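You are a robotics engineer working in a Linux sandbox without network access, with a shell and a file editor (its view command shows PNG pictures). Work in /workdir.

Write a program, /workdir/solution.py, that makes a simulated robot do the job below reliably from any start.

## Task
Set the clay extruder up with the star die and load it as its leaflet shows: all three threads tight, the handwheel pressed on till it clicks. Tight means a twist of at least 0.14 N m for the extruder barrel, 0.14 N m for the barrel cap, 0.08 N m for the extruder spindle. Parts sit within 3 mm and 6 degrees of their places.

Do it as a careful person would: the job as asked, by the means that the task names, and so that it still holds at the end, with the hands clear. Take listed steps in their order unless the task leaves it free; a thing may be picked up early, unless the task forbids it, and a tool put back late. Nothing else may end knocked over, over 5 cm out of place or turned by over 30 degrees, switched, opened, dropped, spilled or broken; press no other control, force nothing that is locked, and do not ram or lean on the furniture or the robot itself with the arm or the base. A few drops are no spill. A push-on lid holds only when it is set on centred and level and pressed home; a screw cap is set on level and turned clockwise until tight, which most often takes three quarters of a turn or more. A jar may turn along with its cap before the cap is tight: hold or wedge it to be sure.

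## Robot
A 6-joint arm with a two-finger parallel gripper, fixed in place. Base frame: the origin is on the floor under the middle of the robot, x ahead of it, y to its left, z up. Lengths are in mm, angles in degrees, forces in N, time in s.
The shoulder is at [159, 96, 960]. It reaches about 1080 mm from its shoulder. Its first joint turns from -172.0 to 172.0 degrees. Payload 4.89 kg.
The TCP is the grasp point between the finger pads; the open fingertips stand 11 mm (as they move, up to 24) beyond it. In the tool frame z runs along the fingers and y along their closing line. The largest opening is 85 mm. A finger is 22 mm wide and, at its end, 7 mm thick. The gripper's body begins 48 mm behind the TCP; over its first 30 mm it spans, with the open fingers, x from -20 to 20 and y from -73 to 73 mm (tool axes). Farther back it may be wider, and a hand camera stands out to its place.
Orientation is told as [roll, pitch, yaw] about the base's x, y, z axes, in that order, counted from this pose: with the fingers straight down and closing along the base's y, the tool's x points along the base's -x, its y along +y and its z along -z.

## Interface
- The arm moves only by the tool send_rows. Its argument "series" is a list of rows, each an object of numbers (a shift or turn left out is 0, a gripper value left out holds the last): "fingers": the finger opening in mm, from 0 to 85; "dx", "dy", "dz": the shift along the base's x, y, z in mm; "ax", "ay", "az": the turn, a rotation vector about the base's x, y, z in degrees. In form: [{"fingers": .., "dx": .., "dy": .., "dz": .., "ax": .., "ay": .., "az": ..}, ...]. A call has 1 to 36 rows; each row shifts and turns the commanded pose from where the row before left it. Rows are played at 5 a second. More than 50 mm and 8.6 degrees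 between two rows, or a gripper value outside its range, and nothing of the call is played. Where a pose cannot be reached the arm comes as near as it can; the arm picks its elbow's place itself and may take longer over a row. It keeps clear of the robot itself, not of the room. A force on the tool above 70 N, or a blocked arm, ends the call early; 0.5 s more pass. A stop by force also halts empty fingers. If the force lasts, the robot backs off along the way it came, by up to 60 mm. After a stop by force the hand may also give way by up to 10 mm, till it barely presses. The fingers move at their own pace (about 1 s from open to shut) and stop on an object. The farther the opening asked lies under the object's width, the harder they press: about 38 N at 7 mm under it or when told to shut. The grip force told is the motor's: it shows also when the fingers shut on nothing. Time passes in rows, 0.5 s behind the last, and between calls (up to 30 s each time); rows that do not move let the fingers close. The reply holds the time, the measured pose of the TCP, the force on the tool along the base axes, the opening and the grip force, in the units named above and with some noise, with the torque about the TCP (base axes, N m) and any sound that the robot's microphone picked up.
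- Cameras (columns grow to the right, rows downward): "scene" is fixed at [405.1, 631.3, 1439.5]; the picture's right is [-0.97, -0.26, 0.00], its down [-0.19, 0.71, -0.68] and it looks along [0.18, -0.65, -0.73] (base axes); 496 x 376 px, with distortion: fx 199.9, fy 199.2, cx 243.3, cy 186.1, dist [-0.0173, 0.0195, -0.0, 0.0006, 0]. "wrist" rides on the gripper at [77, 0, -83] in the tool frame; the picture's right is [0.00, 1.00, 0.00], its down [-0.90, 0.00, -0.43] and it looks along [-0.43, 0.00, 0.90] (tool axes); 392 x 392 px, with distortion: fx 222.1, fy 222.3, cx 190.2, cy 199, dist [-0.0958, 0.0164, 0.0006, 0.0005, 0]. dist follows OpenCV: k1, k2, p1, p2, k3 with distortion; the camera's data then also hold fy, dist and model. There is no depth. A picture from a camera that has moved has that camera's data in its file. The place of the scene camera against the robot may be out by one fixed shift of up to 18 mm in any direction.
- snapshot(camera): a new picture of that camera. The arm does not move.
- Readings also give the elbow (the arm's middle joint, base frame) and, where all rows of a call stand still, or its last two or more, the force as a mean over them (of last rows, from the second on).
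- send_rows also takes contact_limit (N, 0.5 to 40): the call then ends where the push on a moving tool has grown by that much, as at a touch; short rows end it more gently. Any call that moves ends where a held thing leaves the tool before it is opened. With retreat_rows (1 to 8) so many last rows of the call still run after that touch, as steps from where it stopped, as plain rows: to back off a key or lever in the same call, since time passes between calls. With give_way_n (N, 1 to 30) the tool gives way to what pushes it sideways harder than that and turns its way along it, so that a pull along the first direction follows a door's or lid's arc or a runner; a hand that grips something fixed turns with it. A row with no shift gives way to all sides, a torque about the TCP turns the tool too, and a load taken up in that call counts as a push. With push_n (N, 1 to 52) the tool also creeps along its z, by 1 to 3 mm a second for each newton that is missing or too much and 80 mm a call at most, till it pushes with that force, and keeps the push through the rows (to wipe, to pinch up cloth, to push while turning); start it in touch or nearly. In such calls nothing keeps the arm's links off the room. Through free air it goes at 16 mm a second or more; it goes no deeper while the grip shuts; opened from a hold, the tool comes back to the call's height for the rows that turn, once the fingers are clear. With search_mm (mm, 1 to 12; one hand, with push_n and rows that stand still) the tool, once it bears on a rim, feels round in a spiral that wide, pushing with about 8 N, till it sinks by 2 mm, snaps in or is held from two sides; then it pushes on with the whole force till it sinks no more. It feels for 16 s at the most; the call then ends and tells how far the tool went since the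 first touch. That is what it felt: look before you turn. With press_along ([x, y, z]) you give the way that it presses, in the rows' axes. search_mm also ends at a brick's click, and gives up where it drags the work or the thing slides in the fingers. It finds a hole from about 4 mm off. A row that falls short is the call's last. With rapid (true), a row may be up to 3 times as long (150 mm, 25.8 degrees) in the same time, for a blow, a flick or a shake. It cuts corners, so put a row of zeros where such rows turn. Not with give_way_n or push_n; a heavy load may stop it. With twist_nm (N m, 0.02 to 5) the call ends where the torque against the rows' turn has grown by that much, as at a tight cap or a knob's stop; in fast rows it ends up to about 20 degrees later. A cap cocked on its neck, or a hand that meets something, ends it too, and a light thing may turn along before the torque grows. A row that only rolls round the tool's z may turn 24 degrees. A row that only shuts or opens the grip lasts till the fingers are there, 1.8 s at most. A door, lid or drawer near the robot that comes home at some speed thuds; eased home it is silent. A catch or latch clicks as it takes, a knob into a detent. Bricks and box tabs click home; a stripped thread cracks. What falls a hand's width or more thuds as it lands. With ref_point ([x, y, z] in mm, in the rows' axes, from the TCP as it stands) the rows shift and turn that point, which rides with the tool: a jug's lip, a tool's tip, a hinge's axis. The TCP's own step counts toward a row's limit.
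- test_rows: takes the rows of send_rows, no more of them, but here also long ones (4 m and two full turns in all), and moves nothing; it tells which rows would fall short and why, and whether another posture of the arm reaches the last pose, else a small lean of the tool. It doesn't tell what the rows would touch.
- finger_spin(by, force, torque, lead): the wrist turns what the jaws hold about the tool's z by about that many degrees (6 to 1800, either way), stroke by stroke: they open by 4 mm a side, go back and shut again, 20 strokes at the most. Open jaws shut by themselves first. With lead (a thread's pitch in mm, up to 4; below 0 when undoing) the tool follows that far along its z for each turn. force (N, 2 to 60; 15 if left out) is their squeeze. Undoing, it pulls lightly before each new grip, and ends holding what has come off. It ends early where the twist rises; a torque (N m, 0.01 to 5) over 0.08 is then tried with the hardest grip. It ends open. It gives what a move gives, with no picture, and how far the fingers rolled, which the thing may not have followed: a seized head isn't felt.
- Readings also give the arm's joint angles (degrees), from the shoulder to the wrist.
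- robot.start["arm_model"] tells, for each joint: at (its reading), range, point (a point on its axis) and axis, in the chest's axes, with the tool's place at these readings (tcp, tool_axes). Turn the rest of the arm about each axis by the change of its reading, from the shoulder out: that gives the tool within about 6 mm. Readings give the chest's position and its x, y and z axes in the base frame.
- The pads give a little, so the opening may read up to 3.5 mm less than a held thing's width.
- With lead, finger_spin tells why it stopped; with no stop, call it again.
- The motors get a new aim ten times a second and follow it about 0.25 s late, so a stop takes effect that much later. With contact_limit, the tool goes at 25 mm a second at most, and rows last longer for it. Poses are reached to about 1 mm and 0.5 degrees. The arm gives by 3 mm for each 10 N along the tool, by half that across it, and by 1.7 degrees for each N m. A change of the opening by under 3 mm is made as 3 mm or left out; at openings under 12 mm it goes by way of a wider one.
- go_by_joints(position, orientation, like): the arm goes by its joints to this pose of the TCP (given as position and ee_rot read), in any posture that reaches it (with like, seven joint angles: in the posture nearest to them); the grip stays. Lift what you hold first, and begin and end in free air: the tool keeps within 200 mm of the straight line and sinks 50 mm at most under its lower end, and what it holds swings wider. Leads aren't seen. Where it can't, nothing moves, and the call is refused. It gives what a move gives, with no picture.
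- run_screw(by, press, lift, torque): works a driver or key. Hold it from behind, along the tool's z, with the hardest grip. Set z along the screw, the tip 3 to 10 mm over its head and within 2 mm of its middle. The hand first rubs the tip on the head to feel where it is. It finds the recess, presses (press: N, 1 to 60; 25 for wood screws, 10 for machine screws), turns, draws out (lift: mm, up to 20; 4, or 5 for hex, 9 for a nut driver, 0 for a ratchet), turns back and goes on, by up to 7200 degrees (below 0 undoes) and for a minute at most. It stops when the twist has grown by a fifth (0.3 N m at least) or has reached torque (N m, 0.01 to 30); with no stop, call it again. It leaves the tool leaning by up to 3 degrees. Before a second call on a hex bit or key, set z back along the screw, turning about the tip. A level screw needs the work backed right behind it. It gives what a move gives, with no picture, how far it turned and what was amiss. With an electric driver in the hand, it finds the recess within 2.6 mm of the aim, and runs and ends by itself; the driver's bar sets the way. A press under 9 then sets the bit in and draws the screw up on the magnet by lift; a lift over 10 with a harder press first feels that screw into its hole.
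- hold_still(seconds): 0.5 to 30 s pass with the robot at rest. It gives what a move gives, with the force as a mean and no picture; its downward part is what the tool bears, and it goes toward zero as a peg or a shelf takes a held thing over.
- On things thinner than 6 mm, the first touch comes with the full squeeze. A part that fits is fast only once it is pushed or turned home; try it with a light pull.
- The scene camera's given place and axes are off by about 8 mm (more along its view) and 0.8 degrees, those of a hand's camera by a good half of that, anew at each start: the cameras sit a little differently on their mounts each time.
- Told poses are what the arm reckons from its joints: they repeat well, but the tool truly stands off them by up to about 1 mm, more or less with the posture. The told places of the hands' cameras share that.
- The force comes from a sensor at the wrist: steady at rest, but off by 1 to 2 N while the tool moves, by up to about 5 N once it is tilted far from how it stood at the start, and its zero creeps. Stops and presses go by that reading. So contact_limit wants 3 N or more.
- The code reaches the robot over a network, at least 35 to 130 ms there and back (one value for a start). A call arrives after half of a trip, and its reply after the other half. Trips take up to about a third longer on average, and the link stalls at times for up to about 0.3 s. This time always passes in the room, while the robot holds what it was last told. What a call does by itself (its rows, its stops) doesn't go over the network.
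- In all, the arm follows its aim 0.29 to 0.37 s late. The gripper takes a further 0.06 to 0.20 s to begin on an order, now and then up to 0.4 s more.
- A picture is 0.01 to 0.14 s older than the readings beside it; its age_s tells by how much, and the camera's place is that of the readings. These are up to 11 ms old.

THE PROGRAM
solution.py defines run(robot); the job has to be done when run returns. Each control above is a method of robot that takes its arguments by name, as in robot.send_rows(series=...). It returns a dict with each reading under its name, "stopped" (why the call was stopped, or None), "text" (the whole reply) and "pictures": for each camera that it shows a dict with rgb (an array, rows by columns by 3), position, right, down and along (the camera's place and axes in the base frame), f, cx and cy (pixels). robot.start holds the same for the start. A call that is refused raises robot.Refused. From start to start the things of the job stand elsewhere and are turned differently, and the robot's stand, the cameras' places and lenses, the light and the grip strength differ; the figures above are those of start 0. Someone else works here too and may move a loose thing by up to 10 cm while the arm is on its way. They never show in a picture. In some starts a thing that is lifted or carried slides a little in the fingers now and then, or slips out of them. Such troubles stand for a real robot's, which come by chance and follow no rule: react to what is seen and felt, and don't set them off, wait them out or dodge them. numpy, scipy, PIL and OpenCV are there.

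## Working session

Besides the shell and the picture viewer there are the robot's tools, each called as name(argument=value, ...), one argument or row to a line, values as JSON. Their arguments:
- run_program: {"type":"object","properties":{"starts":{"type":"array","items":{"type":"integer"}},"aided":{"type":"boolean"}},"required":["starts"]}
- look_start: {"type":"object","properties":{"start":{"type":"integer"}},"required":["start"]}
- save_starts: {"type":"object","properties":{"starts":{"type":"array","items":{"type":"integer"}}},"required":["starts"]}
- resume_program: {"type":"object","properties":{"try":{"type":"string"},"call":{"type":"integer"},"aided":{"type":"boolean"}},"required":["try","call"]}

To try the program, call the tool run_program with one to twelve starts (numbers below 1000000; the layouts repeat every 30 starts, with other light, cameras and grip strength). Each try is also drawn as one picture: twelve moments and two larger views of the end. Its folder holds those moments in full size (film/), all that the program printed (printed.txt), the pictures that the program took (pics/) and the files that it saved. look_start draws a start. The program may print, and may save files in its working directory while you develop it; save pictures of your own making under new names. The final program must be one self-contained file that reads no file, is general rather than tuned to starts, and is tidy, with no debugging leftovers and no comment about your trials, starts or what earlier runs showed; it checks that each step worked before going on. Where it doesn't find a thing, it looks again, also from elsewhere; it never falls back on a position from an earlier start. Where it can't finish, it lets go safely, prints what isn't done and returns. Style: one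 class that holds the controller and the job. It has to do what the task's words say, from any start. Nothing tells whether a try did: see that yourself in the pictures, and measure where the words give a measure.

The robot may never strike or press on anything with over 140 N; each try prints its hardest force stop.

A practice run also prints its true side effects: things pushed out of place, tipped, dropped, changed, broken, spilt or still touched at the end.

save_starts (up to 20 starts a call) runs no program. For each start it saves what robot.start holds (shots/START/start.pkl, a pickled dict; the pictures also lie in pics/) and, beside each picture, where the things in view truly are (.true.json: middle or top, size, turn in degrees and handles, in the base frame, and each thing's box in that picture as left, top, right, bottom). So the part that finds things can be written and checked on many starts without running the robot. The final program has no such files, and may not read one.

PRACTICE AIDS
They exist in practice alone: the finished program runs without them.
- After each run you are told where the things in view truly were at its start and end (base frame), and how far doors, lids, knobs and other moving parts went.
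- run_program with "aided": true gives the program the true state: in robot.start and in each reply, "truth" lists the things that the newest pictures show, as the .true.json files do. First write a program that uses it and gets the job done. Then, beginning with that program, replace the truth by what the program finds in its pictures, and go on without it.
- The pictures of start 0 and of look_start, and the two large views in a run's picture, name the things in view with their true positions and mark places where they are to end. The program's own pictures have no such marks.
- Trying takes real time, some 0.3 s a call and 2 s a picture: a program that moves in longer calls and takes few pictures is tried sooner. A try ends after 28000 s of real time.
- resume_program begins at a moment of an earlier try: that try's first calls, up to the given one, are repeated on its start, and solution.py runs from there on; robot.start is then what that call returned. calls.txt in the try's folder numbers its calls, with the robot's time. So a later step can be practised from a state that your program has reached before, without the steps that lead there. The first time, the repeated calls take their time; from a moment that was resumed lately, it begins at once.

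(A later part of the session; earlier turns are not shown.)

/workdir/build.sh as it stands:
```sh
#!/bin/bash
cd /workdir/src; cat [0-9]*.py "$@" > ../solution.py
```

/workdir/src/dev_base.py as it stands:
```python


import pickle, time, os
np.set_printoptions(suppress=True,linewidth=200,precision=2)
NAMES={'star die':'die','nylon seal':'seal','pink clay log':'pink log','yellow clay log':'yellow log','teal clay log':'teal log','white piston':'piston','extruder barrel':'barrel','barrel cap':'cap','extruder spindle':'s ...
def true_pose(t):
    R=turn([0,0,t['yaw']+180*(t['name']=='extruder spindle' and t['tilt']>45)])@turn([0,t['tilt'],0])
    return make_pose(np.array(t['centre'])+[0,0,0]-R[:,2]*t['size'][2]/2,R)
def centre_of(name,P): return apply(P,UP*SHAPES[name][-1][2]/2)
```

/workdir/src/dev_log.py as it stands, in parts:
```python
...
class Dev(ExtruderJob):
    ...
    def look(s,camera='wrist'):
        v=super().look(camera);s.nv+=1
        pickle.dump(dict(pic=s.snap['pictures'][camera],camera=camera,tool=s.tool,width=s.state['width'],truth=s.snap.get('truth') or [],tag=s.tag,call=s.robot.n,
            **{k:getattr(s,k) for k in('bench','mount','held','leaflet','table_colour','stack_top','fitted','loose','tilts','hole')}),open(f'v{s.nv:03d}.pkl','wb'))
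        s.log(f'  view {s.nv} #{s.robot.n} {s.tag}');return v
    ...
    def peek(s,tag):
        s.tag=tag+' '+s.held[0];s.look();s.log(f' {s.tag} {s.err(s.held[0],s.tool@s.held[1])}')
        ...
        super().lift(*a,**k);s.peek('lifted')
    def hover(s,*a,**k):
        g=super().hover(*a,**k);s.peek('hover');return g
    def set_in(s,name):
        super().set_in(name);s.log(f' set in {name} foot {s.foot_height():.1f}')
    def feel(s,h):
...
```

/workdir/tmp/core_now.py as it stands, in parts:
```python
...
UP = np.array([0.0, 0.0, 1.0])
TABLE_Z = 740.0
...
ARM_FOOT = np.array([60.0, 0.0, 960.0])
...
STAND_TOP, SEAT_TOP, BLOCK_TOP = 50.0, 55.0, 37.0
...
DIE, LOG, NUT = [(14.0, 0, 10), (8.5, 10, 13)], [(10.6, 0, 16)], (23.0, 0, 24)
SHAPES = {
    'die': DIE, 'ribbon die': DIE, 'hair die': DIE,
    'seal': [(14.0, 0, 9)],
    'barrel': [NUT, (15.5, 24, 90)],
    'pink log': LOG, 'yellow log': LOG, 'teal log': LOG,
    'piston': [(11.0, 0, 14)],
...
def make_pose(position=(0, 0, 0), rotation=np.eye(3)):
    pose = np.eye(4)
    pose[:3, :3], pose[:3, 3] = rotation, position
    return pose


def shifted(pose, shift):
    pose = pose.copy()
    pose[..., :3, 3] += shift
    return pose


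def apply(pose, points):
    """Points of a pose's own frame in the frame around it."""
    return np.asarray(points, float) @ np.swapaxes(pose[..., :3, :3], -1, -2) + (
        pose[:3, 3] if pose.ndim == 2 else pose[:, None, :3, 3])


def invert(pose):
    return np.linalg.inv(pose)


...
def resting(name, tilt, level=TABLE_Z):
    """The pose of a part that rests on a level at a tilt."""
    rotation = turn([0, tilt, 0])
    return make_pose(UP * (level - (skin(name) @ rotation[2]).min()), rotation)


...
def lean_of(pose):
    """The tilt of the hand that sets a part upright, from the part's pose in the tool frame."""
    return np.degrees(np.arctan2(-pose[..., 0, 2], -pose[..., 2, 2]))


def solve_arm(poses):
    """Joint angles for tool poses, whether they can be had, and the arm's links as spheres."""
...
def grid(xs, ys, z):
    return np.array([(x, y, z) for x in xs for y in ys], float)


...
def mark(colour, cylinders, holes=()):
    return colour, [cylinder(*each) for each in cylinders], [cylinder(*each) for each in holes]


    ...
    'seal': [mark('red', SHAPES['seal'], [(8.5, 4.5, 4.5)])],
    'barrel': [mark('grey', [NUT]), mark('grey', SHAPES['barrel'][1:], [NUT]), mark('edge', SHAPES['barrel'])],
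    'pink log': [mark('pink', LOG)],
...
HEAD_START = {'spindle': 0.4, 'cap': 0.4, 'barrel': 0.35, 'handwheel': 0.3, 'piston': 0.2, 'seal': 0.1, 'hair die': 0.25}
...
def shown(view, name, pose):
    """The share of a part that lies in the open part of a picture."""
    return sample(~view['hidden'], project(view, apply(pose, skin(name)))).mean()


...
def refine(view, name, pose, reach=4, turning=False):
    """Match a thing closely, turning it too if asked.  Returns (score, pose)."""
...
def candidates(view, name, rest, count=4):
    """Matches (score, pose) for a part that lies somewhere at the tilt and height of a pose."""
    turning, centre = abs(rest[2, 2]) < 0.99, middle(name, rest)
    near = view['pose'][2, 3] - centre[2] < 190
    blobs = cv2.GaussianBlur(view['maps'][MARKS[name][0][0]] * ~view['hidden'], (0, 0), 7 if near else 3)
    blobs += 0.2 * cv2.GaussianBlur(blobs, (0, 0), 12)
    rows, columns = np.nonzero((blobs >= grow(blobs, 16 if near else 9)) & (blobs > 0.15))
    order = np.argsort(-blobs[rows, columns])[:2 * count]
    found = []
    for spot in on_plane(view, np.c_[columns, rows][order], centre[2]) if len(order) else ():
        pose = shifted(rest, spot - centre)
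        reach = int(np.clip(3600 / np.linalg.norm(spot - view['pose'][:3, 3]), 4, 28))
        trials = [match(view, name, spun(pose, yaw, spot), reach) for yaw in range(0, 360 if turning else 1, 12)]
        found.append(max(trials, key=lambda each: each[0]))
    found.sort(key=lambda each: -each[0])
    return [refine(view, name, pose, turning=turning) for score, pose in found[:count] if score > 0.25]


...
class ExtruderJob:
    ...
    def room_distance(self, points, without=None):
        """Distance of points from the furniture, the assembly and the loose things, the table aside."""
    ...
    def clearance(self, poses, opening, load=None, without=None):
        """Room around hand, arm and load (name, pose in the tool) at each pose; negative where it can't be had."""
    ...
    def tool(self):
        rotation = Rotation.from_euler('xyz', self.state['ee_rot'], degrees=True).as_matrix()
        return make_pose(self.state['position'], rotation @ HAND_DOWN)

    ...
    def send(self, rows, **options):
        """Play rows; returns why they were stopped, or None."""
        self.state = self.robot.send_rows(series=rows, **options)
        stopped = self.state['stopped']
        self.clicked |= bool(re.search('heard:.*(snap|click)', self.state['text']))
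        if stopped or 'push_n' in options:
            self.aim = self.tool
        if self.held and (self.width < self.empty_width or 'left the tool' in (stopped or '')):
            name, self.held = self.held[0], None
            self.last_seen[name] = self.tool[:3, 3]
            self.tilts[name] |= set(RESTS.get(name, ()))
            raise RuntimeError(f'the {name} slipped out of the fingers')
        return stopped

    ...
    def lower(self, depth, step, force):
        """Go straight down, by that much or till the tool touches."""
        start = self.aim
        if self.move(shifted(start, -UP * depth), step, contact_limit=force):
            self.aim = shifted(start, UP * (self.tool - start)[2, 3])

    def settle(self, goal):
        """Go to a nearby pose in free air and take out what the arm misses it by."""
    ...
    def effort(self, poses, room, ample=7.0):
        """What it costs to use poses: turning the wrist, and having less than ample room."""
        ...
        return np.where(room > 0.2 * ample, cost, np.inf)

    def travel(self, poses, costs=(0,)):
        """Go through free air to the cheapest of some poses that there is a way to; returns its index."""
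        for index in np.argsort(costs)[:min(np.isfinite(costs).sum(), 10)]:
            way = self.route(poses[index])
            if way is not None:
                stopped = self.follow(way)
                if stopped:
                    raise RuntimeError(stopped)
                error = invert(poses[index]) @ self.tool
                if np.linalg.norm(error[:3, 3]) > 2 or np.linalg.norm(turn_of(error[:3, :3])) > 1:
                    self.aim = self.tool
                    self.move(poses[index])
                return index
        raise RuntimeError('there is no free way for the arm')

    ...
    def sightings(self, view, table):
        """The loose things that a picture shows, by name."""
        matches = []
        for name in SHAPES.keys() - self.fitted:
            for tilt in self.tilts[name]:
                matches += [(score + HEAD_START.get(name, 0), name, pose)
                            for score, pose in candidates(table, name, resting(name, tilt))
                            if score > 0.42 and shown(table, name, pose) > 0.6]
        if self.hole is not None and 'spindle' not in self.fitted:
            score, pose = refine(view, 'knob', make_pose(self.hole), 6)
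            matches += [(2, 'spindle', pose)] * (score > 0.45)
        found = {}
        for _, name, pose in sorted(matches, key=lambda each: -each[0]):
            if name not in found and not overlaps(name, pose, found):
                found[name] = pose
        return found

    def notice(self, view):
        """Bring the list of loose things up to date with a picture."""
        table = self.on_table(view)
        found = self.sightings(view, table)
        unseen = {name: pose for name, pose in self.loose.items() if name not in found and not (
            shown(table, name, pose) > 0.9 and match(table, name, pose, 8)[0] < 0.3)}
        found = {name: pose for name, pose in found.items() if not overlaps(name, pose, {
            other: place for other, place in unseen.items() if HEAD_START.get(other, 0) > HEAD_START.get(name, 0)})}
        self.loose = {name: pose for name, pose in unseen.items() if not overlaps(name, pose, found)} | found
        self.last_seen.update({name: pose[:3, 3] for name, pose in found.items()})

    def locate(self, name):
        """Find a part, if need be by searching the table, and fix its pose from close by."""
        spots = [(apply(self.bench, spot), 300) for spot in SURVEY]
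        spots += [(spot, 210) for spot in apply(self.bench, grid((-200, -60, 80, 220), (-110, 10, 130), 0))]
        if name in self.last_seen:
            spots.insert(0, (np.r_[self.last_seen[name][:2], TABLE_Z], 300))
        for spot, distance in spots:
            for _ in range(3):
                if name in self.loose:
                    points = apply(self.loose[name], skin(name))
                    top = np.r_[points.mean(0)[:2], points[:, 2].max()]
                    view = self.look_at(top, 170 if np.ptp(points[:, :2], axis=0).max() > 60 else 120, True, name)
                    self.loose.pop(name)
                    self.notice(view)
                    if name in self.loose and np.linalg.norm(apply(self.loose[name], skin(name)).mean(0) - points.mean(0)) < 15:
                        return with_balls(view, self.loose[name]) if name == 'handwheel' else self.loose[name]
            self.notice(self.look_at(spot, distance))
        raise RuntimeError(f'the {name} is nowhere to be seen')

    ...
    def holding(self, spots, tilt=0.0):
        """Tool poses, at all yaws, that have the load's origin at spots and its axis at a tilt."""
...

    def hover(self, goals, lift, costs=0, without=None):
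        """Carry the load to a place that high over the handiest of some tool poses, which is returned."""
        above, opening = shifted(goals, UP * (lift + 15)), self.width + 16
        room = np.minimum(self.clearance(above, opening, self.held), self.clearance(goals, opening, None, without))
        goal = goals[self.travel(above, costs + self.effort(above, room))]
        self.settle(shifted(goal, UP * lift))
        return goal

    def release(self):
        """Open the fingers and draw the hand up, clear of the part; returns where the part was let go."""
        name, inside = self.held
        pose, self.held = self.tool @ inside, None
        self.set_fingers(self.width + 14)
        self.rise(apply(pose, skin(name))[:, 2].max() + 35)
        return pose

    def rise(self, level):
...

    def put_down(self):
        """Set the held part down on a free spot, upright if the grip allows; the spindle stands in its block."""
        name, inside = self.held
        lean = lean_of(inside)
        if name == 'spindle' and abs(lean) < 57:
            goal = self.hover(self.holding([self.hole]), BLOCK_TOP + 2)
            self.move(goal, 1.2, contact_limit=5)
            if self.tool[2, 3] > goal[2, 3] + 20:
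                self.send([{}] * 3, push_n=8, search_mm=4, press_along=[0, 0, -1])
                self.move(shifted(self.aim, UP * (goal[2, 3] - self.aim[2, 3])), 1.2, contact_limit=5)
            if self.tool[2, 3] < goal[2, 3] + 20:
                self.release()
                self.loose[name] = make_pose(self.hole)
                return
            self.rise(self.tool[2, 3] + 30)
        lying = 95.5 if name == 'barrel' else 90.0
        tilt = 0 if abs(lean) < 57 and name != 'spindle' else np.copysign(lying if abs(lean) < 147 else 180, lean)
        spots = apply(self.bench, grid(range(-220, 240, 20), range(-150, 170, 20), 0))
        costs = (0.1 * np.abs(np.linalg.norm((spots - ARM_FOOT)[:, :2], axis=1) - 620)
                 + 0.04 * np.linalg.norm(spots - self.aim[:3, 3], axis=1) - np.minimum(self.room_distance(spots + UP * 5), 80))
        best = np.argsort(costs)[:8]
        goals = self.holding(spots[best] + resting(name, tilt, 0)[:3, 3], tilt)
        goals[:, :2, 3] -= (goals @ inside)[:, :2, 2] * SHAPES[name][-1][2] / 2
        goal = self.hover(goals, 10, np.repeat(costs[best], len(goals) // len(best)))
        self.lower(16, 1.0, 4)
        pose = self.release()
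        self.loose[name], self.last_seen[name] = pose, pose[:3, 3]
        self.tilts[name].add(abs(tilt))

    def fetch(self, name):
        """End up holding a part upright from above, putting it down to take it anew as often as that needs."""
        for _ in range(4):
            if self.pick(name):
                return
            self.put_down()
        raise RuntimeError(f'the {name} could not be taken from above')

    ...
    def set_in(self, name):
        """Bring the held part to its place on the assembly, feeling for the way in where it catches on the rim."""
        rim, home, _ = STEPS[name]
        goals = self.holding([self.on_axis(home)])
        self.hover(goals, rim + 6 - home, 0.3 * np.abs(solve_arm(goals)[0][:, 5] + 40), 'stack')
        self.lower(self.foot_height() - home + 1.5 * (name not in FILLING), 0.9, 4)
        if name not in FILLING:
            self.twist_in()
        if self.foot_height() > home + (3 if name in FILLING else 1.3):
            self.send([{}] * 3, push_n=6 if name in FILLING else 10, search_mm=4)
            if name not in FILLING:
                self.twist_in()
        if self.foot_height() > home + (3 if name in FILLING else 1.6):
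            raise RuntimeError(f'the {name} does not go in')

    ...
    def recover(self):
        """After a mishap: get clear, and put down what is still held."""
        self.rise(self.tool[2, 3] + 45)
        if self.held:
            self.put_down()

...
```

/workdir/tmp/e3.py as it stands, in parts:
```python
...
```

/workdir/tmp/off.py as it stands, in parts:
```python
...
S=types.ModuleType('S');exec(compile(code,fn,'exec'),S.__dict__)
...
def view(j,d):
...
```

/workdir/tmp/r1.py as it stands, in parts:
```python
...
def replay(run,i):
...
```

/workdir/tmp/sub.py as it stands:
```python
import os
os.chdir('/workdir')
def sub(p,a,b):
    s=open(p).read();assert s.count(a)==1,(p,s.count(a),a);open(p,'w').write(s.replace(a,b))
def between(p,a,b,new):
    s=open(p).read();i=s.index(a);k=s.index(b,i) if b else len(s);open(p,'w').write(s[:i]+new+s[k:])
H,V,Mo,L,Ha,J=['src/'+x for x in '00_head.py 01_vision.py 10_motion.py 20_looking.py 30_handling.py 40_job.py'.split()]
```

View /workdir/tmp/a.png

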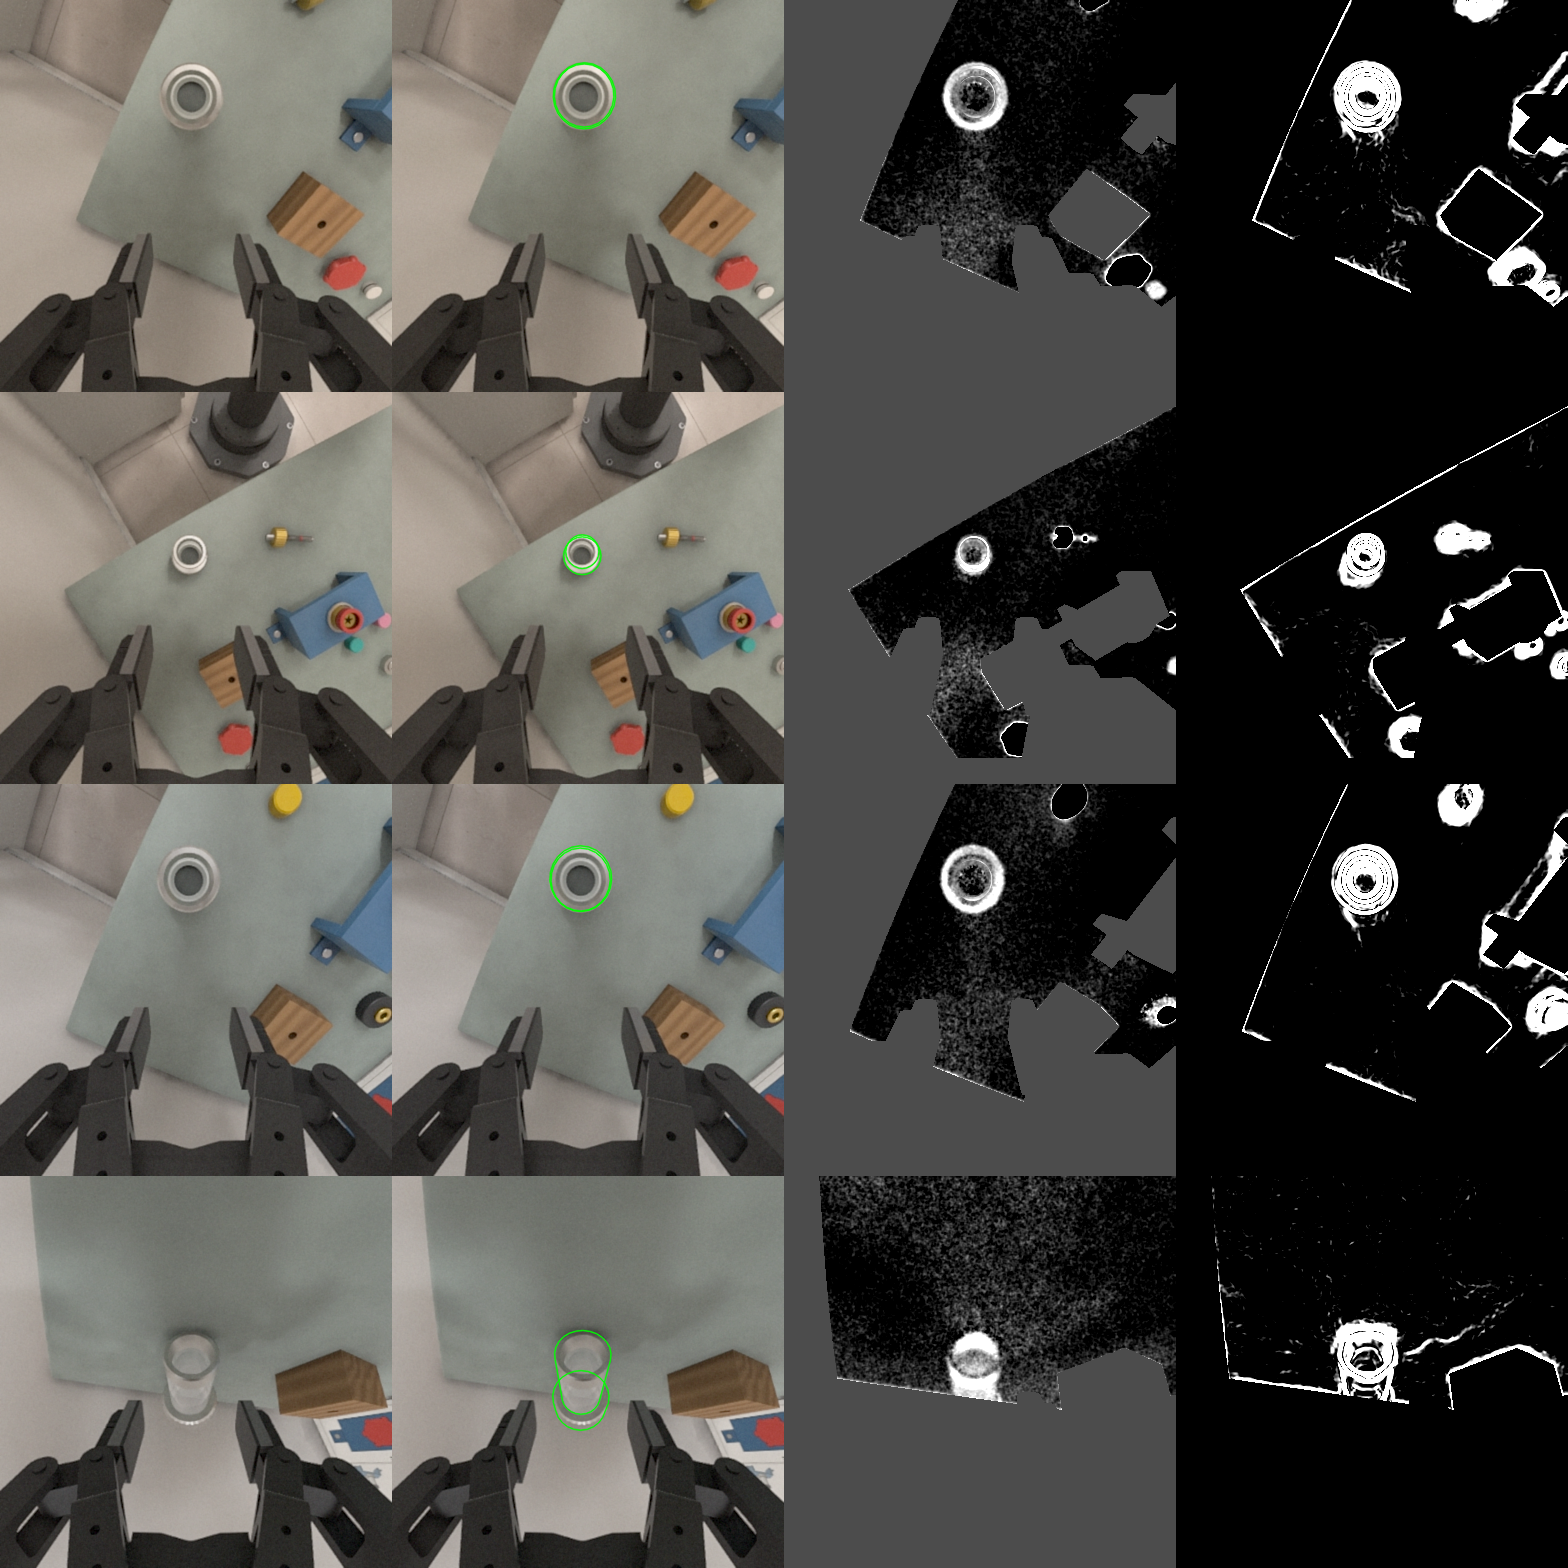

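```bash
cd /workdir && python - <<'E'
import sys;sys.path.insert(0,'/workdir/tmp')
from sub import *
sub(V,"mark('grey', SHAPES['barrel'][1:], [NUT])","mark('grey', SHAPES['barrel'][1:])")
E
cd tmp; python r2.py barrel grey,edge 024_start30:25 024_start30:26 024_start35:25 024_start35:22 024_start30:21 024_start30:22; tail -32 ../runs/024_start38/log.txt | cut -c1-150; cat > g3.py <<'E'
from r1 import *
fs=sorted(glob.glob('/workdir/runs/024_start38/v*.pkl'));j,v,d=replay('024_start38',len(fs));j.aim=d['tool'];j.state=dict(j.state,width=d['width'])
print(d['tag'],S.apply(S.invert(j.bench),j.hole),j.held, S.solve_arm(j.aim[None])[0])
G=j.holding([j.hole]);above=S.shifted(G,S.UP*54)
print(j.clearance(above,42,j.held).round(),j.clearance(G,42).round(),sep='\n')
print(j.clearance(j.aim,26,j.held),[j.clearance(S.shifted(j.aim,S.UP*z),26,j.held).round(1) for z in range(0,300,20)])
E
python g3.py
```

```text
024_start30:25 true 0.54 shown 1.0 []
024_start30:26 true 0.67 shown 1.0 [(0, 0.68, np.float64(1.0)), (95.5, 0.29, np.float64(35.5))]
024_start35:25 true 0.52 shown 1.0 [(0, 0.28, np.float64(7.1))]
024_start35:22 true 0.44 shown 0.7 [(95.5, 0.31, np.float64(5.8))]
024_start30:21 true 0.61 shown 1.0 [(95.5, 0.62, np.float64(1.1)), (95.5, 0.62, np.float64(1.1)), (95.5, 0.44, np.float64(1.6))]
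024_start30:22 true 0.57 shown 1.0 [(95.5, 0.57, np.float64(2.0)), (95.5, 0.22, np.float64(3.2))]
   #250 t650 {'contact_limit': 4, 'n': 20} p[  0.3   0.1 174.7] F[0.6, -0.3, 0.7] Tz0.02 w11.6 stopped in row 14: the force on the tool changed by as 
   #251 t651 {'push_n': 6, 'n': 4} p[  0.3   0.1 174.5] F[-0.5, 0.2, 6.5] Tz0.02 w11.6 
 feel 150 0.10
   #252 t653 {'n': 5} p[  0.1  -0.1 197.1] F[0.8, -0.2, -0.1] Tz0.01 w11.6 
== fit ('spindle',) #252 t653 real 672
   #253 t656 {'n': 14} p[209.8 -44.2  68.8] F[-0.3, -0.2, 0.5] Tz0.01 w11.6 
   #254 t658 {'n': 3} p[210.8 -43.9  71.7] F[-0.3, -0.1, -0.4] Tz0.01 w11.6 
  view 58 #255 hover cap
   #256 t661 {'n': 12} p[  19.6 -101.8  110.6] F[1.3, -0.1, -0.6] Tz0.01 w11.6 
  view 59 #257 locate spindle
 located spindle at [-48. -62.  13.] err[-0.4 -0.   0. ] ang0
   #258 t666 {'n': 20} p[-64.1 -75.6  72.5] F[-0.8, -1.0, 4.7] Tz0.14 w11.6 
   #259 t668 {'n': 1, 'fingers': 46.0} p[-64.1 -75.6  72.5] F[-0.9, -1.0, 4.8] Tz0.14 w46.8 
  view 60 #260 pick spindle
  notice: no ribbon die
   #261 t670 {'n': 5} p[-63.9 -75.8  49.5] F[-0.9, 0.3, 4.0] Tz0.02 w46.8 
   #262 t673 {'contact_limit': 6, 'n': 11} p[-64.  -75.7  27.6] F[-1.3, -0.7, 4.0] Tz0.11 w46.8 
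   #263 t674 {'n': 1, 'fingers': 16.0} p[-64.  -75.7  27.7] F[-1.6, -0.7, 4.0] Tz0.13 w26.0 
 grip spindle (26, 46.5, 40) lean -45 in [-26.25  -0.    47.17] w 26.0
   #264 t677 {'contact_limit': 15, 'n': 10} p[-63.8 -75.7  72.3] F[-1.1, -0.3, 2.2] Tz0.07 w26.0 
  view 61 #265 lifted spindle
 lifted spindle err[-0.3  0.1 -0.4] ang65
!! #265 ('spindle',) there is no free way for the arm
   #266 t679 {'n': 7} p[-63.6 -75.5 117.9] F[-1.4, -0.7, 3.3] Tz0.11 w26.0 
   #267 t681 {'n': 7} p[-63.9 -75.6 163. ] F[-1.2, -0.1, 2.4] Tz0.05 w26.0 
   #268 t683 {'n': 7} p[-63.2 -75.4 207.7] F[-1.6, -0.3, 3.0] Tz0.05 w26.0 
== withdraw () #268 t683 real 695
   #269 t685 {'n': 7} p[-63.9 -75.9 252.9] F[-0.6, -0.7, 2.1] Tz0.11 w26.0 
!! #269 () there is no free way for the arm
   #270 t688 {'n': 7} p[-63.8 -75.8 297.5] F[-1.4, -0.5, 2.7] Tz0.08 w26.0 
   #271 t690 {'n': 7} p[-64.5 -75.7 342. ] F[-1.3, -0.8, 2.7] Tz0.12 w26.0 
   #272 t692 {'n': 7} p[-64.2 -76.3 386.6] F[-1.7, -0.9, 3.4] Tz0.13 w26.0 
lifted spindle [150.05   9.44   3.  ] ('spindle', array([[ -0.71,   0.  ,   0.71, -26.25],
       [  0.  ,   1.  ,   0.  ,  -0.  ],
       [ -0.71,   0.  ,  -0.71,  47.17],
       [  0.  ,   0.  ,   0.  ,   1.  ]])) [[ -4.09  40.12 121.83 207.05  89.92   0.22]]
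[-100. -100. -100. -100. -100. -100.   20.   15.   -0.  -10.   -7. -100. -100.   20.   20.   20.   20.  -10.  -53. -100. -100. -100. -100. -100.]
[-100. -100. -100. -100. -100. -100.   -6.   -6.  -12.  -25.  -22. -100. -100.   -6.   -6.   -6.   -6.  -10.  -53. -100. -100. -100. -100. -100.]
[10.89] [array([10.9]), array([24.3]), array([28.7]), array([28.4]), array([26.3]), array([26.4]), array([25.9]), array([38.8]), array([57.1]), array([69.6]), array([89.6]), array([109.6]), array([129.6]), array([149.6]), array([169.6])]
```

```bash
cd /workdir && python - <<'E'
import sys;sys.path.insert(0,'/workdir/tmp')
from sub import *
sub(V,"reach = int(np.clip(3600 / np.linalg.norm(spot - view['pose'][:3, 3]), 4, 28))","reach = int(np.clip(260 * max(SHAPES[name][0][0], 14) / np.linalg.norm(spot - view['pose'][:3, 3]), 4, 36))")
between(L,"            for tilt in self.tilts[name]:","        if self.hole is not None",'''            fits = [each for tilt in self.tilts[name] for each in candidates(table, name, resting(name, tilt))]
            if name in self.last_seen and shown(table, name, self.last_seen[name]) > 0.6:
                fits.append(refine(table, name, self.last_seen[name], 8, abs(self.last_seen[name][2, 2]) < 0.99))
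            matches += [(score + HEAD_START.get(name, 0), name, pose)
                        for score, pose in fits if score > 0.42 and shown(table, name, pose) > 0.6]
''')
sub(L,"self.last_seen.update({name: pose[:3, 3] for name, pose in found.items()})","self.last_seen |= found")
sub(L,"np.r_[self.last_seen[name][:2], TABLE_Z]","np.r_[self.last_seen[name][:2, 3], TABLE_Z]")
sub(Mo,"self.last_seen[name] = self.tool[:3, 3]","self.last_seen[name] = shifted(resting(name, 0), self.tool[:3, 3] * [1, 1, 0])")
between(Ha,"    def put_down(self):","    def fetch(",'''    def into_block(self):
        """Stand the held spindle in its block; returns whether it went in."""
        goal = self.hover(self.holding([self.hole + UP * 13]), BLOCK_TOP - 10)
        if goal is None:
            return False
        self.lower(BLOCK_TOP - 10, 1.0, 4)
        if self.tool[2, 3] > goal[2, 3] + 12:
            self.send([{}] * 3, push_n=8, search_mm=4, press_along=[0, 0, -1])
            self.lower(self.aim[2, 3] - goal[2, 3], 1.0, 5)
        if self.tool[2, 3] > goal[2, 3] + 12:
            self.rise(self.tool[2, 3] + 30)
            return False
        self.release()
        self.loose['spindle'] = make_pose(self.hole)
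        return True

    def onto_table(self, tilt):
        """Set the held part down on a free spot with its axis at a tilt; returns whether the arm could."""
        name, inside = self.held
        spots = apply(self.bench, grid(range(-220, 240, 20), range(-140, 170, 20), 0))
        costs = (0.1 * np.abs(np.linalg.norm((spots - ARM_FOOT)[:, :2], axis=1) - 620)
                 + 0.04 * np.linalg.norm(spots - self.aim[:3, 3], axis=1) - np.minimum(self.room_distance(spots + UP * 5), 80))
        best = np.argsort(costs)[:24:2]
        rest = resting(name, tilt, 0)
        goals = self.holding(spots[best] + rest[:3, 3], tilt)
        goals[:, :2, 3] -= (goals @ inside)[:, :2, 2] * SHAPES[name][-1][2] / 2
        if self.hover(goals, 10, np.repeat(costs[best], len(goals) // len(best))) is None:
            return False
        self.lower(16, 1.0, 4)
        pose = self.release()
        self.loose[name] = self.last_seen[name] = shifted(pose, UP * (TABLE_Z + rest[2, 3] - pose[2, 3]))
        self.tilts[name].add(abs(tilt))
        return True

    def put_down(self):
        """Set the held part down, upright if the grip allows, else as near to that as it rests."""
        name, lean = self.held[0], lean_of(self.held[1])
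        if self.into_block() if name == 'spindle' else self.onto_table(0):
            return
        for tilt in (95.5 if name == 'barrel' else 90.0, 180.0):
            if self.onto_table(np.copysign(tilt, lean)):
                return
        raise RuntimeError(f'there is no room to put the {name} down')

''')
between(Ha,"    def hover(","    def release(",'''    def hover(self, goals, lift, costs=0, without=None):
        """Carry the load to a place that high over the handiest of some tool poses; returns that, or None."""
        above, opening = shifted(goals, UP * (lift + 15)), self.width + 16
        room = np.minimum(self.clearance(above, opening, self.held), self.clearance(goals, opening, None, without))
        index = self.travel(above, costs + self.effort(above, room), needed=False)
        if index is None:
            return None
        self.settle(shifted(goals[index], UP * lift))
        return goals[index]

''')
sub(Mo,"def travel(self, poses, costs=(0,)):","def travel(self, poses, costs=(0,), needed=True):")
sub(Mo,"""        raise RuntimeError('there is no free way for the arm')""","""        if needed:
            raise RuntimeError('there is no free way for the arm')
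        return None""")
sub(J,"""        self.hover(goals, rim + 6 - home, 0.3 * np.abs(solve_arm(goals)[0][:, 5] + 40), 'stack')
""","""        if self.hover(goals, rim + 6 - home, 0.3 * np.abs(solve_arm(goals)[0][:, 5] + 40), 'stack') is None:
            raise RuntimeError(f'there is no free way for the {name}')
""")
sub(J,"self.rise(self.tool[2, 3] + 45)","self.rise(min(self.tool[2, 3] + 60, TABLE_Z + 300))")
sub('src/dev_log.py',"g=super().hover(*a,**k);s.peek('hover');return g","g=super().hover(*a,**k)\n        if g is not None: s.peek('hover')\n        return g")
sub('src/dev_log.py',"'loose','tilts','hole')","'loose','tilts','hole','last_seen')")
E
cd tmp;  python r2.py barrel grey,edge 024_start30:25 024_start35:25; cd ..; ./build.sh dev_base.py dev_log.py
```

```text
024_start30:25 true 0.54 shown 1.0 [(0, 0.53, np.float64(0.7)), (0, 0.53, np.float64(1.0)), (0, 0.52, np.float64(0.6)), (0, 0.53, np.float64(0.3))]
024_start35:25 true 0.52 shown 1.0 [(0, 0.52, np.float64(0.9)), (0, 0.51, np.float64(0.4)), (0, 0.51, np.float64(0.4)), (0, 0.5, np.float64(0.2))]
```

run_program(
  starts=[30,35,38,32,33,39,41,46],
  aided=true,
)

```text
start 30: the program ran to its end; ended at 1040 s after 365 calls; force stops 0; side effects: none; picture: runs/025_start30/film.png
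truly, at the start (base frame, mm): star die middle [530.0, 135.0, 746.0], turned 60.0 degrees; nylon seal middle [760.0, 329.0, 744.0], turned 124.0 degrees; pink clay log middle [687.0, 229.0, 748.0], turned 117.0 degrees; yellow clay log middle [626.0, 260.0, 748.0], turned -90.0 degrees; teal clay log middle [731.0, 199.0, 748.0], turned -142.0 degrees; white piston middle [962.0, 121.0, 747.0], turned -86.0 degrees; extruder barrel middle [818.0, 141.0, 760.0], turned -94.0 degrees; barrel cap middle [558.0, 240.0, 750.0], turned 177.0 degrees; extruder spindle middle [619.0, 60.0, 753.0], turned 103.0 degrees; red handwheel middle [909.0, 75.0, 750.0], turned 156.0 degrees; green lid middle [405.0, 234.0, 746.0], turned -45.0 degrees; red lid middle [354.0, 286.0, 746.0], turned -45.0 degrees; hair die middle [663.0, 359.0, 746.0], turned -45.0 degrees; ribbon die middle [747.0, 274.0, 746.0], turned -45.0 degrees; clay tub strip middle [355.0, 390.0, 755.0], turned -45.0 degrees; purple lid middle [302.0, 337.0, 746.0], turned -45.0 degrees
truly, at the end (base frame, mm): nylon seal middle [698.0, 132.0, 807.0], turned 71.0 degrees; extruder barrel middle [698.0, 132.0, 835.0], turned -145.0 degrees; barrel cap middle [698.0, 132.0, 880.0], turned -164.0 degrees; extruder spindle middle [698.0, 132.0, 906.0], turned -150.0 degrees; red handwheel middle [698.0, 132.0, 939.0], turned 101.0 degrees; spindle block middle [811.0, 33.0, 758.0], turned -45.0 degrees; ribbon die middle [747.0, 274.0, 746.0], turned -45.0 degrees; hair die middle [663.0, 359.0, 746.0], turned -45.0 degrees; extruder leaflet middle [955.0, 344.0, 873.0], turned -46.0 degrees; green lid middle [405.0, 234.0, 746.0], turned -45.0 degrees
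The extruder is set up and loaded.
real 1031s calls 365

start 35: the program ran to its end; ended at 1008 s after 361 calls; force stops 0; side effects: none; picture: runs/025_start35/film.png
truly, at the start (base frame, mm): star die middle [664.0, 27.0, 746.0], turned -63.0 degrees; nylon seal middle [892.0, 120.0, 744.0], turned 157.0 degrees; pink clay log middle [584.0, 194.0, 748.0], turned 29.0 degrees; yellow clay log middle [610.0, 57.0, 748.0], turned -156.0 degrees; teal clay log middle [519.0, 143.0, 748.0], turned -156.0 degrees; white piston middle [460.0, 170.0, 747.0], turned -166.0 degrees; extruder barrel middle [761.0, -74.0, 760.0], turned 163.0 degrees; barrel cap middle [831.0, 145.0, 750.0], turned -127.0 degrees; extruder spindle middle [758.0, 173.0, 753.0], turned -173.0 degrees; red handwheel middle [640.0, 251.0, 750.0], turned 6.0 degrees
truly, at the end (base frame, mm): nylon seal middle [698.0, 133.0, 807.0], turned 125.0 degrees; pink clay log middle [698.0, 133.0, 819.0], turned 69.0 degrees; yellow clay log middle [698.0, 133.0, 835.0], turned -117.0 degrees; teal clay log middle [698.0, 133.0, 851.0], turned -125.0 degrees; extruder barrel middle [698.0, 133.0, 835.0], turned 66.0 degrees; barrel cap middle [698.0, 133.0, 880.0], turned -97.0 degrees; extruder spindle middle [698.0, 133.0, 906.0], turned -149.0 degrees; red handwheel middle [698.0, 133.0, 939.0], turned -34.0 degrees; spindle block middle [811.0, 34.0, 758.0], turned -45.0 degrees; ribbon die middle [747.0, 274.0, 746.0], turned -45.0 degrees; extruder leaflet middle [946.0, 285.0, 873.0], turned -46.0 degrees; hair die middle [662.0, 359.0, 746.0], turned -45.0 degrees; green lid middle [405.0, 234.0, 746.0], turned -45.0 degrees
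The extruder is set up and loaded.
real 1190s calls 361

start 38: the program ran to its end; ended at 1040 s after 382 calls; force stops 0; side effects: none; picture: runs/025_start38/film.png
truly, at the start (base frame, mm): star die middle [677.0, 243.0, 746.0], turned 143.0 degrees; pink clay log middle [783.0, -123.0, 748.0], turned 45.0 degrees; yellow clay log middle [610.0, 63.0, 748.0], turned -173.0 degrees; teal clay log middle [778.0, -51.0, 748.0], turned -57.0 degrees; white piston middle [736.0, -78.0, 747.0], turned -140.0 degrees; extruder barrel middle [626.0, 150.0, 760.0], turned -93.0 degrees; barrel cap middle [808.0, 11.0, 750.0], turned 118.0 degrees; extruder spindle middle [726.0, 87.0, 753.0], turned -4.0 degrees; red handwheel middle [776.0, 220.0, 750.0], turned 18.0 degrees; clay tub strip middle [461.0, 355.0, 755.0], turned -45.0 degrees; blue lid middle [356.0, 354.0, 746.0], turned -45.0 degrees; purple lid middle [408.0, 302.0, 746.0], turned -45.0 degrees; red lid middle [460.0, 250.0, 746.0], turned -45.0 degrees; tea towel middle [445.0, 589.0, 756.0], its own corners [[422.0, 620.0, 741.0], [422.0, 485.0, 757.0], [490.0, 500.0, 741.0], [433.0, 696.0, 742.0]], 29% lying open; green lid middle [511.0, 199.0, 746.0], turned -45.0 degrees; wooden tray middle [652.0, 412.0, 752.0], turned -45.0 degrees
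truly, at the end (base frame, mm): nylon seal middle [804.0, 97.0, 807.0], turned 105.0 degrees; extruder barrel middle [804.0, 97.0, 835.0], turned -150.0 degrees; barrel cap middle [804.0, 97.0, 880.0], turned 98.0 degrees; red handwheel middle [804.0, 97.0, 939.0], turned 86.0 degrees; spindle block middle [917.0, -2.0, 758.0], turned -45.0 degrees; ribbon die middle [853.0, 238.0, 746.0], turned -45.0 degrees; extruder leaflet middle [1025.0, 299.0, 873.0], turned -55.0 degrees; hair die middle [769.0, 323.0, 746.0], turned -45.0 degrees; green lid middle [511.0, 199.0, 746.0], turned -45.0 degrees
The extruder is set up and loaded.
real 1251s calls 382

start 32: the program ran to its end; ended at 490 s after 202 calls; force stops 0; side effects: none; picture: runs/025_start32/film.png
truly, at the start (base frame, mm): star die middle [955.0, -88.0, 746.0], turned 139.0 degrees; nylon seal middle [659.0, -213.0, 744.0], turned -12.0 degrees; pink clay log middle [617.0, -4.0, 748.0], turned 159.0 degrees; yellow clay log middle [644.0, -66.0, 748.0], turned -100.0 degrees; teal clay log middle [544.0, 1.0, 748.0], turned -31.0 degrees; white piston middle [727.0, 151.0, 747.0], turned -127.0 degrees; extruder barrel middle [878.0, 57.0, 760.0], turned -27.0 degrees; barrel cap middle [579.0, 66.0, 750.0], turned 31.0 degrees; extruder spindle middle [710.0, -147.0, 753.0], turned 76.0 degrees; red handwheel middle [827.0, -27.0, 750.0], turned -76.0 degrees
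truly, at the end (base frame, mm): star die middle [734.0, -44.0, 799.0], turned 48.0 degrees; nylon seal middle [734.0, -44.0, 807.0], turned -31.0 degrees; pink clay log middle [617.0, -4.0, 748.0], turned 159.0 degrees; yellow clay log middle [644.0, -66.0, 748.0], turned -100.0 degrees; teal clay log middle [544.0, 1.0, 748.0], turned -31.0 degrees; white piston middle [727.0, 151.0, 747.0], turned -127.0 degrees; extruder barrel middle [914.0, 95.0, 760.0], turned -154.0 degrees; barrel cap middle [579.0, 66.0, 750.0], turned 31.0 degrees; extruder spindle middle [710.0, -147.0, 753.0], turned 76.0 degrees; red handwheel middle [827.0, -27.0, 750.0], turned -76.0 degrees; spindle block middle [846.0, -143.0, 758.0], turned -45.0 degrees; extruder leaflet middle [1001.0, 167.0, 873.0], turned -45.0 degrees; ribbon die middle [783.0, 97.0, 746.0], turned -45.0 degrees
Trouble: the barrel slipped out of the fingers.
Trouble: the barrel is nowhere to be seen.
Trouble: the barrel is nowhere to be seen.
Trouble: the barrel is nowhere to be seen.
Not done: fitting the barrel, the pink log, the yellow log, the teal log, the piston, the cap, the spindle, the handwheel.
real 521s calls 202

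start 33: the program ran to its end; ended at 679 s after 283 calls; force stops 0; side effects: none; picture: runs/025_start33/film.png
truly, at the start (base frame, mm): star die middle [948.0, -23.0, 746.0], turned 149.0 degrees; nylon seal middle [770.0, 152.0, 744.0], turned -49.0 degrees; pink clay log middle [699.0, -114.0, 748.0], turned 27.0 degrees; yellow clay log middle [965.0, -177.0, 748.0], turned 8.0 degrees; teal clay log middle [636.0, 138.0, 748.0], turned 56.0 degrees; white piston middle [843.0, -170.0, 747.0], turned 17.0 degrees; extruder barrel middle [700.0, 91.0, 760.0], turned 72.0 degrees; barrel cap middle [811.0, -227.0, 750.0], turned -53.0 degrees; extruder spindle middle [603.0, 35.0, 753.0], turned 39.0 degrees; red handwheel middle [1019.0, -49.0, 750.0], turned -21.0 degrees; green lid middle [476.0, 93.0, 746.0], turned -45.0 degrees
truly, at the end (base frame, mm): star die middle [769.0, -10.0, 799.0], turned 74.0 degrees; nylon seal middle [768.0, -10.0, 807.0], turned -83.0 degrees; pink clay log middle [699.0, -114.0, 748.0], turned 27.0 degrees; yellow clay log middle [965.0, -177.0, 748.0], turned 8.0 degrees; teal clay log middle [636.0, 138.0, 748.0], turned 56.0 degrees; white piston middle [843.0, -170.0, 747.0], turned 17.0 degrees; extruder barrel middle [638.0, -53.0, 785.0], turned 162.0 degrees; barrel cap middle [811.0, -227.0, 750.0], turned -53.0 degrees; extruder spindle middle [603.0, 35.0, 753.0], turned 39.0 degrees; red handwheel middle [1019.0, -49.0, 750.0], turned -21.0 degrees; spindle block middle [882.0, -108.0, 758.0], turned -45.0 degrees; extruder leaflet middle [1016.0, 228.0, 873.0], turned -45.0 degrees; ribbon die middle [818.0, 132.0, 746.0], turned -45.0 degrees; hair die middle [733.0,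 217.0, 746.0], turned -45.0 degrees
Trouble: the barrel is nowhere to be seen.
Trouble: the barrel is nowhere to be seen.
Trouble: the barrel is nowhere to be seen.
Trouble: the barrel is nowhere to be seen.
Not done: fitting the barrel, the pink log, the yellow log, the teal log, the piston, the cap, the spindle, the handwheel.
real 714s calls 283

start 39: the program ran to its end; ended at 1165 s after 414 calls; force stops 0; side effects: none; picture: runs/025_start39/film.png
truly, at the start (base frame, mm): star die middle [806.0, 279.0, 746.0], turned -138.0 degrees; nylon seal middle [827.0, -20.0, 744.0], turned 144.0 degrees; pink clay log middle [768.0, 23.0, 748.0], turned 64.0 degrees; yellow clay log middle [677.0, 149.0, 748.0], turned -21.0 degrees; teal clay log middle [691.0, -4.0, 748.0], turned -46.0 degrees; white piston middle [656.0, 99.0, 747.0], turned 91.0 degrees; extruder barrel middle [891.0, 116.0, 760.0], turned -3.0 degrees; barrel cap middle [905.0, -129.0, 750.0], turned 82.0 degrees; extruder spindle middle [1032.0, 51.0, 753.0], turned 55.0 degrees; red handwheel middle [930.0, 199.0, 750.0], turned -166.0 degrees; clay tub strip middle [461.0, 355.0, 755.0], turned -45.0 degrees; blue lid middle [356.0, 354.0, 746.0], turned -45.0 degrees; purple lid middle [408.0, 302.0, 746.0], turned -45.0 degrees; red lid middle [460.0, 250.0, 746.0], turned -45.0 degrees; green lid middle [511.0, 199.0, 746.0], turned -45.0 degrees; tea towel middle [445.0, 589.0, 756.0], its own corners [[422.0, 620.0, 741.0], [422.0, 485.0, 757.0], [490.0, 500.0, 741.0], [433.0, 696.0, 742.0]], 29% lying open
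truly, at the end (base frame, mm): nylon seal middle [804.0, 97.0, 807.0], turned 131.0 degrees; yellow clay log middle [804.0, 97.0, 835.0], turned 8.0 degrees; extruder barrel middle [804.0, 97.0, 835.0], turned 151.0 degrees; barrel cap middle [804.0, 97.0, 880.0], turned 122.0 degrees; extruder spindle middle [804.0, 97.0, 906.0], turned -155.0 degrees; red handwheel middle [804.0, 97.0, 939.0], turned -154.0 degrees; spindle block middle [922.0, -7.0, 758.0], turned -46.0 degrees; ribbon die middle [853.0, 238.0, 746.0], turned -45.0 degrees; hair die middle [769.0, 323.0, 746.0], turned -45.0 degrees; extruder leaflet middle [1049.0, 312.0, 873.0], turned -41.0 degrees; green lid middle [511.0, 199.0, 746.0], turned -45.0 degrees
Trouble: the spindle slipped out of the fingers.
Trouble: the spindle has been moved.
Trouble: the handwheel slipped out of the fingers.
The extruder is set up and loaded.
real 1091s calls 414

start 41: the program ran to its end; ended at 691 s after 295 calls; force stops 0; side effects: none; picture: runs/025_start41/film.png
truly, at the start (base frame, mm): star die middle [398.0, 453.0, 746.0], turned 75.0 degrees; nylon seal middle [528.0, 440.0, 744.0], turned 106.0 degrees; pink clay log middle [426.0, 534.0, 748.0], turned 68.0 degrees; yellow clay log middle [473.0, 656.0, 748.0], turned 41.0 degrees; teal clay log middle [301.0, 513.0, 748.0], turned -17.0 degrees; white piston middle [266.0, 721.0, 747.0], turned -1.0 degrees; extruder barrel middle [335.0, 644.0, 760.0], turned -20.0 degrees; barrel cap middle [633.0, 735.0, 750.0], turned 161.0 degrees; extruder spindle middle [229.0, 549.0, 753.0], turned 103.0 degrees; red handwheel middle [503.0, 509.0, 750.0], turned -28.0 degrees
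truly, at the end (base frame, mm): star die middle [400.0, 587.0, 799.0], turned 13.0 degrees; nylon seal middle [400.0, 587.0, 807.0], turned 112.0 degrees; pink clay log middle [426.0, 534.0, 748.0], turned 68.0 degrees; yellow clay log middle [473.0, 656.0, 748.0], turned 41.0 degrees; teal clay log middle [301.0, 513.0, 748.0], turned -17.0 degrees; white piston middle [266.0, 721.0, 747.0], turned -1.0 degrees; extruder barrel middle [601.0, 448.0, 785.0], turned -158.0 degrees; barrel cap middle [633.0, 735.0, 750.0], turned 161.0 degrees; extruder spindle middle [229.0, 549.0, 753.0], turned 103.0 degrees; red handwheel middle [503.0, 509.0, 750.0], turned -28.0 degrees; spindle block middle [550.0, 597.0, 758.0], turned 0.0 degrees; extruder leaflet middle [449.0, 918.0, 873.0], turned -1.0 degrees; ribbon die middle [335.0, 722.0, 746.0], turned 0.0 degrees; hair die middle [215.0, 722.0, 746.0], turned 0.0 degrees
Trouble: the barrel is nowhere to be seen.
Trouble: the barrel is nowhere to be seen.
Trouble: the barrel is nowhere to be seen.
Trouble: the barrel is nowhere to be seen.
Not done: fitting the barrel, the pink log, the yellow log, the teal log, the piston, the cap, the spindle, the handwheel.
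real 743s calls 295

start 46: the program ran to its end; ended at 617 s after 254 calls; force stops 0; side effects: none; picture: runs/025_start46/film.png
truly, at the start (base frame, mm): star die middle [608.0, 126.0, 746.0], turned -131.0 degrees; nylon seal middle [857.0, -36.0, 744.0], turned 166.0 degrees; pink clay log middle [643.0, 190.0, 748.0], turned 173.0 degrees; yellow clay log middle [697.0, 220.0, 748.0], turned -77.0 degrees; teal clay log middle [707.0, 77.0, 748.0], turned 169.0 degrees; white piston middle [512.0, 90.0, 747.0], turned -5.0 degrees; extruder barrel middle [654.0, -25.0, 760.0], turned 92.0 degrees; barrel cap middle [785.0, 58.0, 750.0], turned 7.0 degrees; extruder spindle middle [913.0, 5.0, 753.0], turned -132.0 degrees; red handwheel middle [644.0, -128.0, 750.0], turned -38.0 degrees; wooden tray middle [511.0, 341.0, 752.0], turned -45.0 degrees; hair die middle [627.0, 252.0, 746.0], turned -45.0 degrees; clay tub strip middle [320.0, 284.0, 755.0], turned -45.0 degrees; tea towel middle [303.0, 518.0, 756.0], its own corners [[280.0, 549.0, 741.0], [281.0, 415.0, 757.0], [349.0, 429.0, 741.0], [292.0, 625.0, 742.0]], 29% lying open; red lid middle [318.0, 180.0, 746.0], turned -45.0 degrees; purple lid middle [267.0, 231.0, 746.0], turned -45.0 degrees
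truly, at the end (base frame, mm): star die middle [663.0, 26.0, 799.0], turned 166.0 degrees; nylon seal middle [664.0, 26.0, 807.0], turned 142.0 degrees; pink clay log middle [643.0, 190.0, 748.0], turned 173.0 degrees; yellow clay log middle [697.0, 220.0, 748.0], turned -77.0 degrees; teal clay log middle [707.0, 77.0, 748.0], turned 169.0 degrees; white piston middle [512.0, 90.0, 747.0], turned -5.0 degrees; extruder barrel middle [654.0, -25.0, 760.0], turned 92.0 degrees; barrel cap middle [785.0, 58.0, 750.0], turned 7.0 degrees; extruder spindle middle [913.0, 5.0, 753.0], turned -132.0 degrees; red handwheel middle [644.0, -128.0, 750.0], turned -38.0 degrees; extruder leaflet middle [930.0, 237.0, 873.0], turned -45.0 degrees; spindle block middle [776.0, -73.0, 758.0], turned -45.0 degrees; ribbon die middle [712.0, 168.0, 746.0], turned -45.0 degrees
Trouble: the barrel is nowhere to be seen.
Trouble: the barrel is nowhere to be seen.
Trouble: the barrel is nowhere to be seen.
Trouble: the barrel is nowhere to be seen.
Not done: fitting the barrel, the pink log, the yellow log, the teal log, the piston, the cap, the spindle, the handwheel.
real 657s calls 254
```

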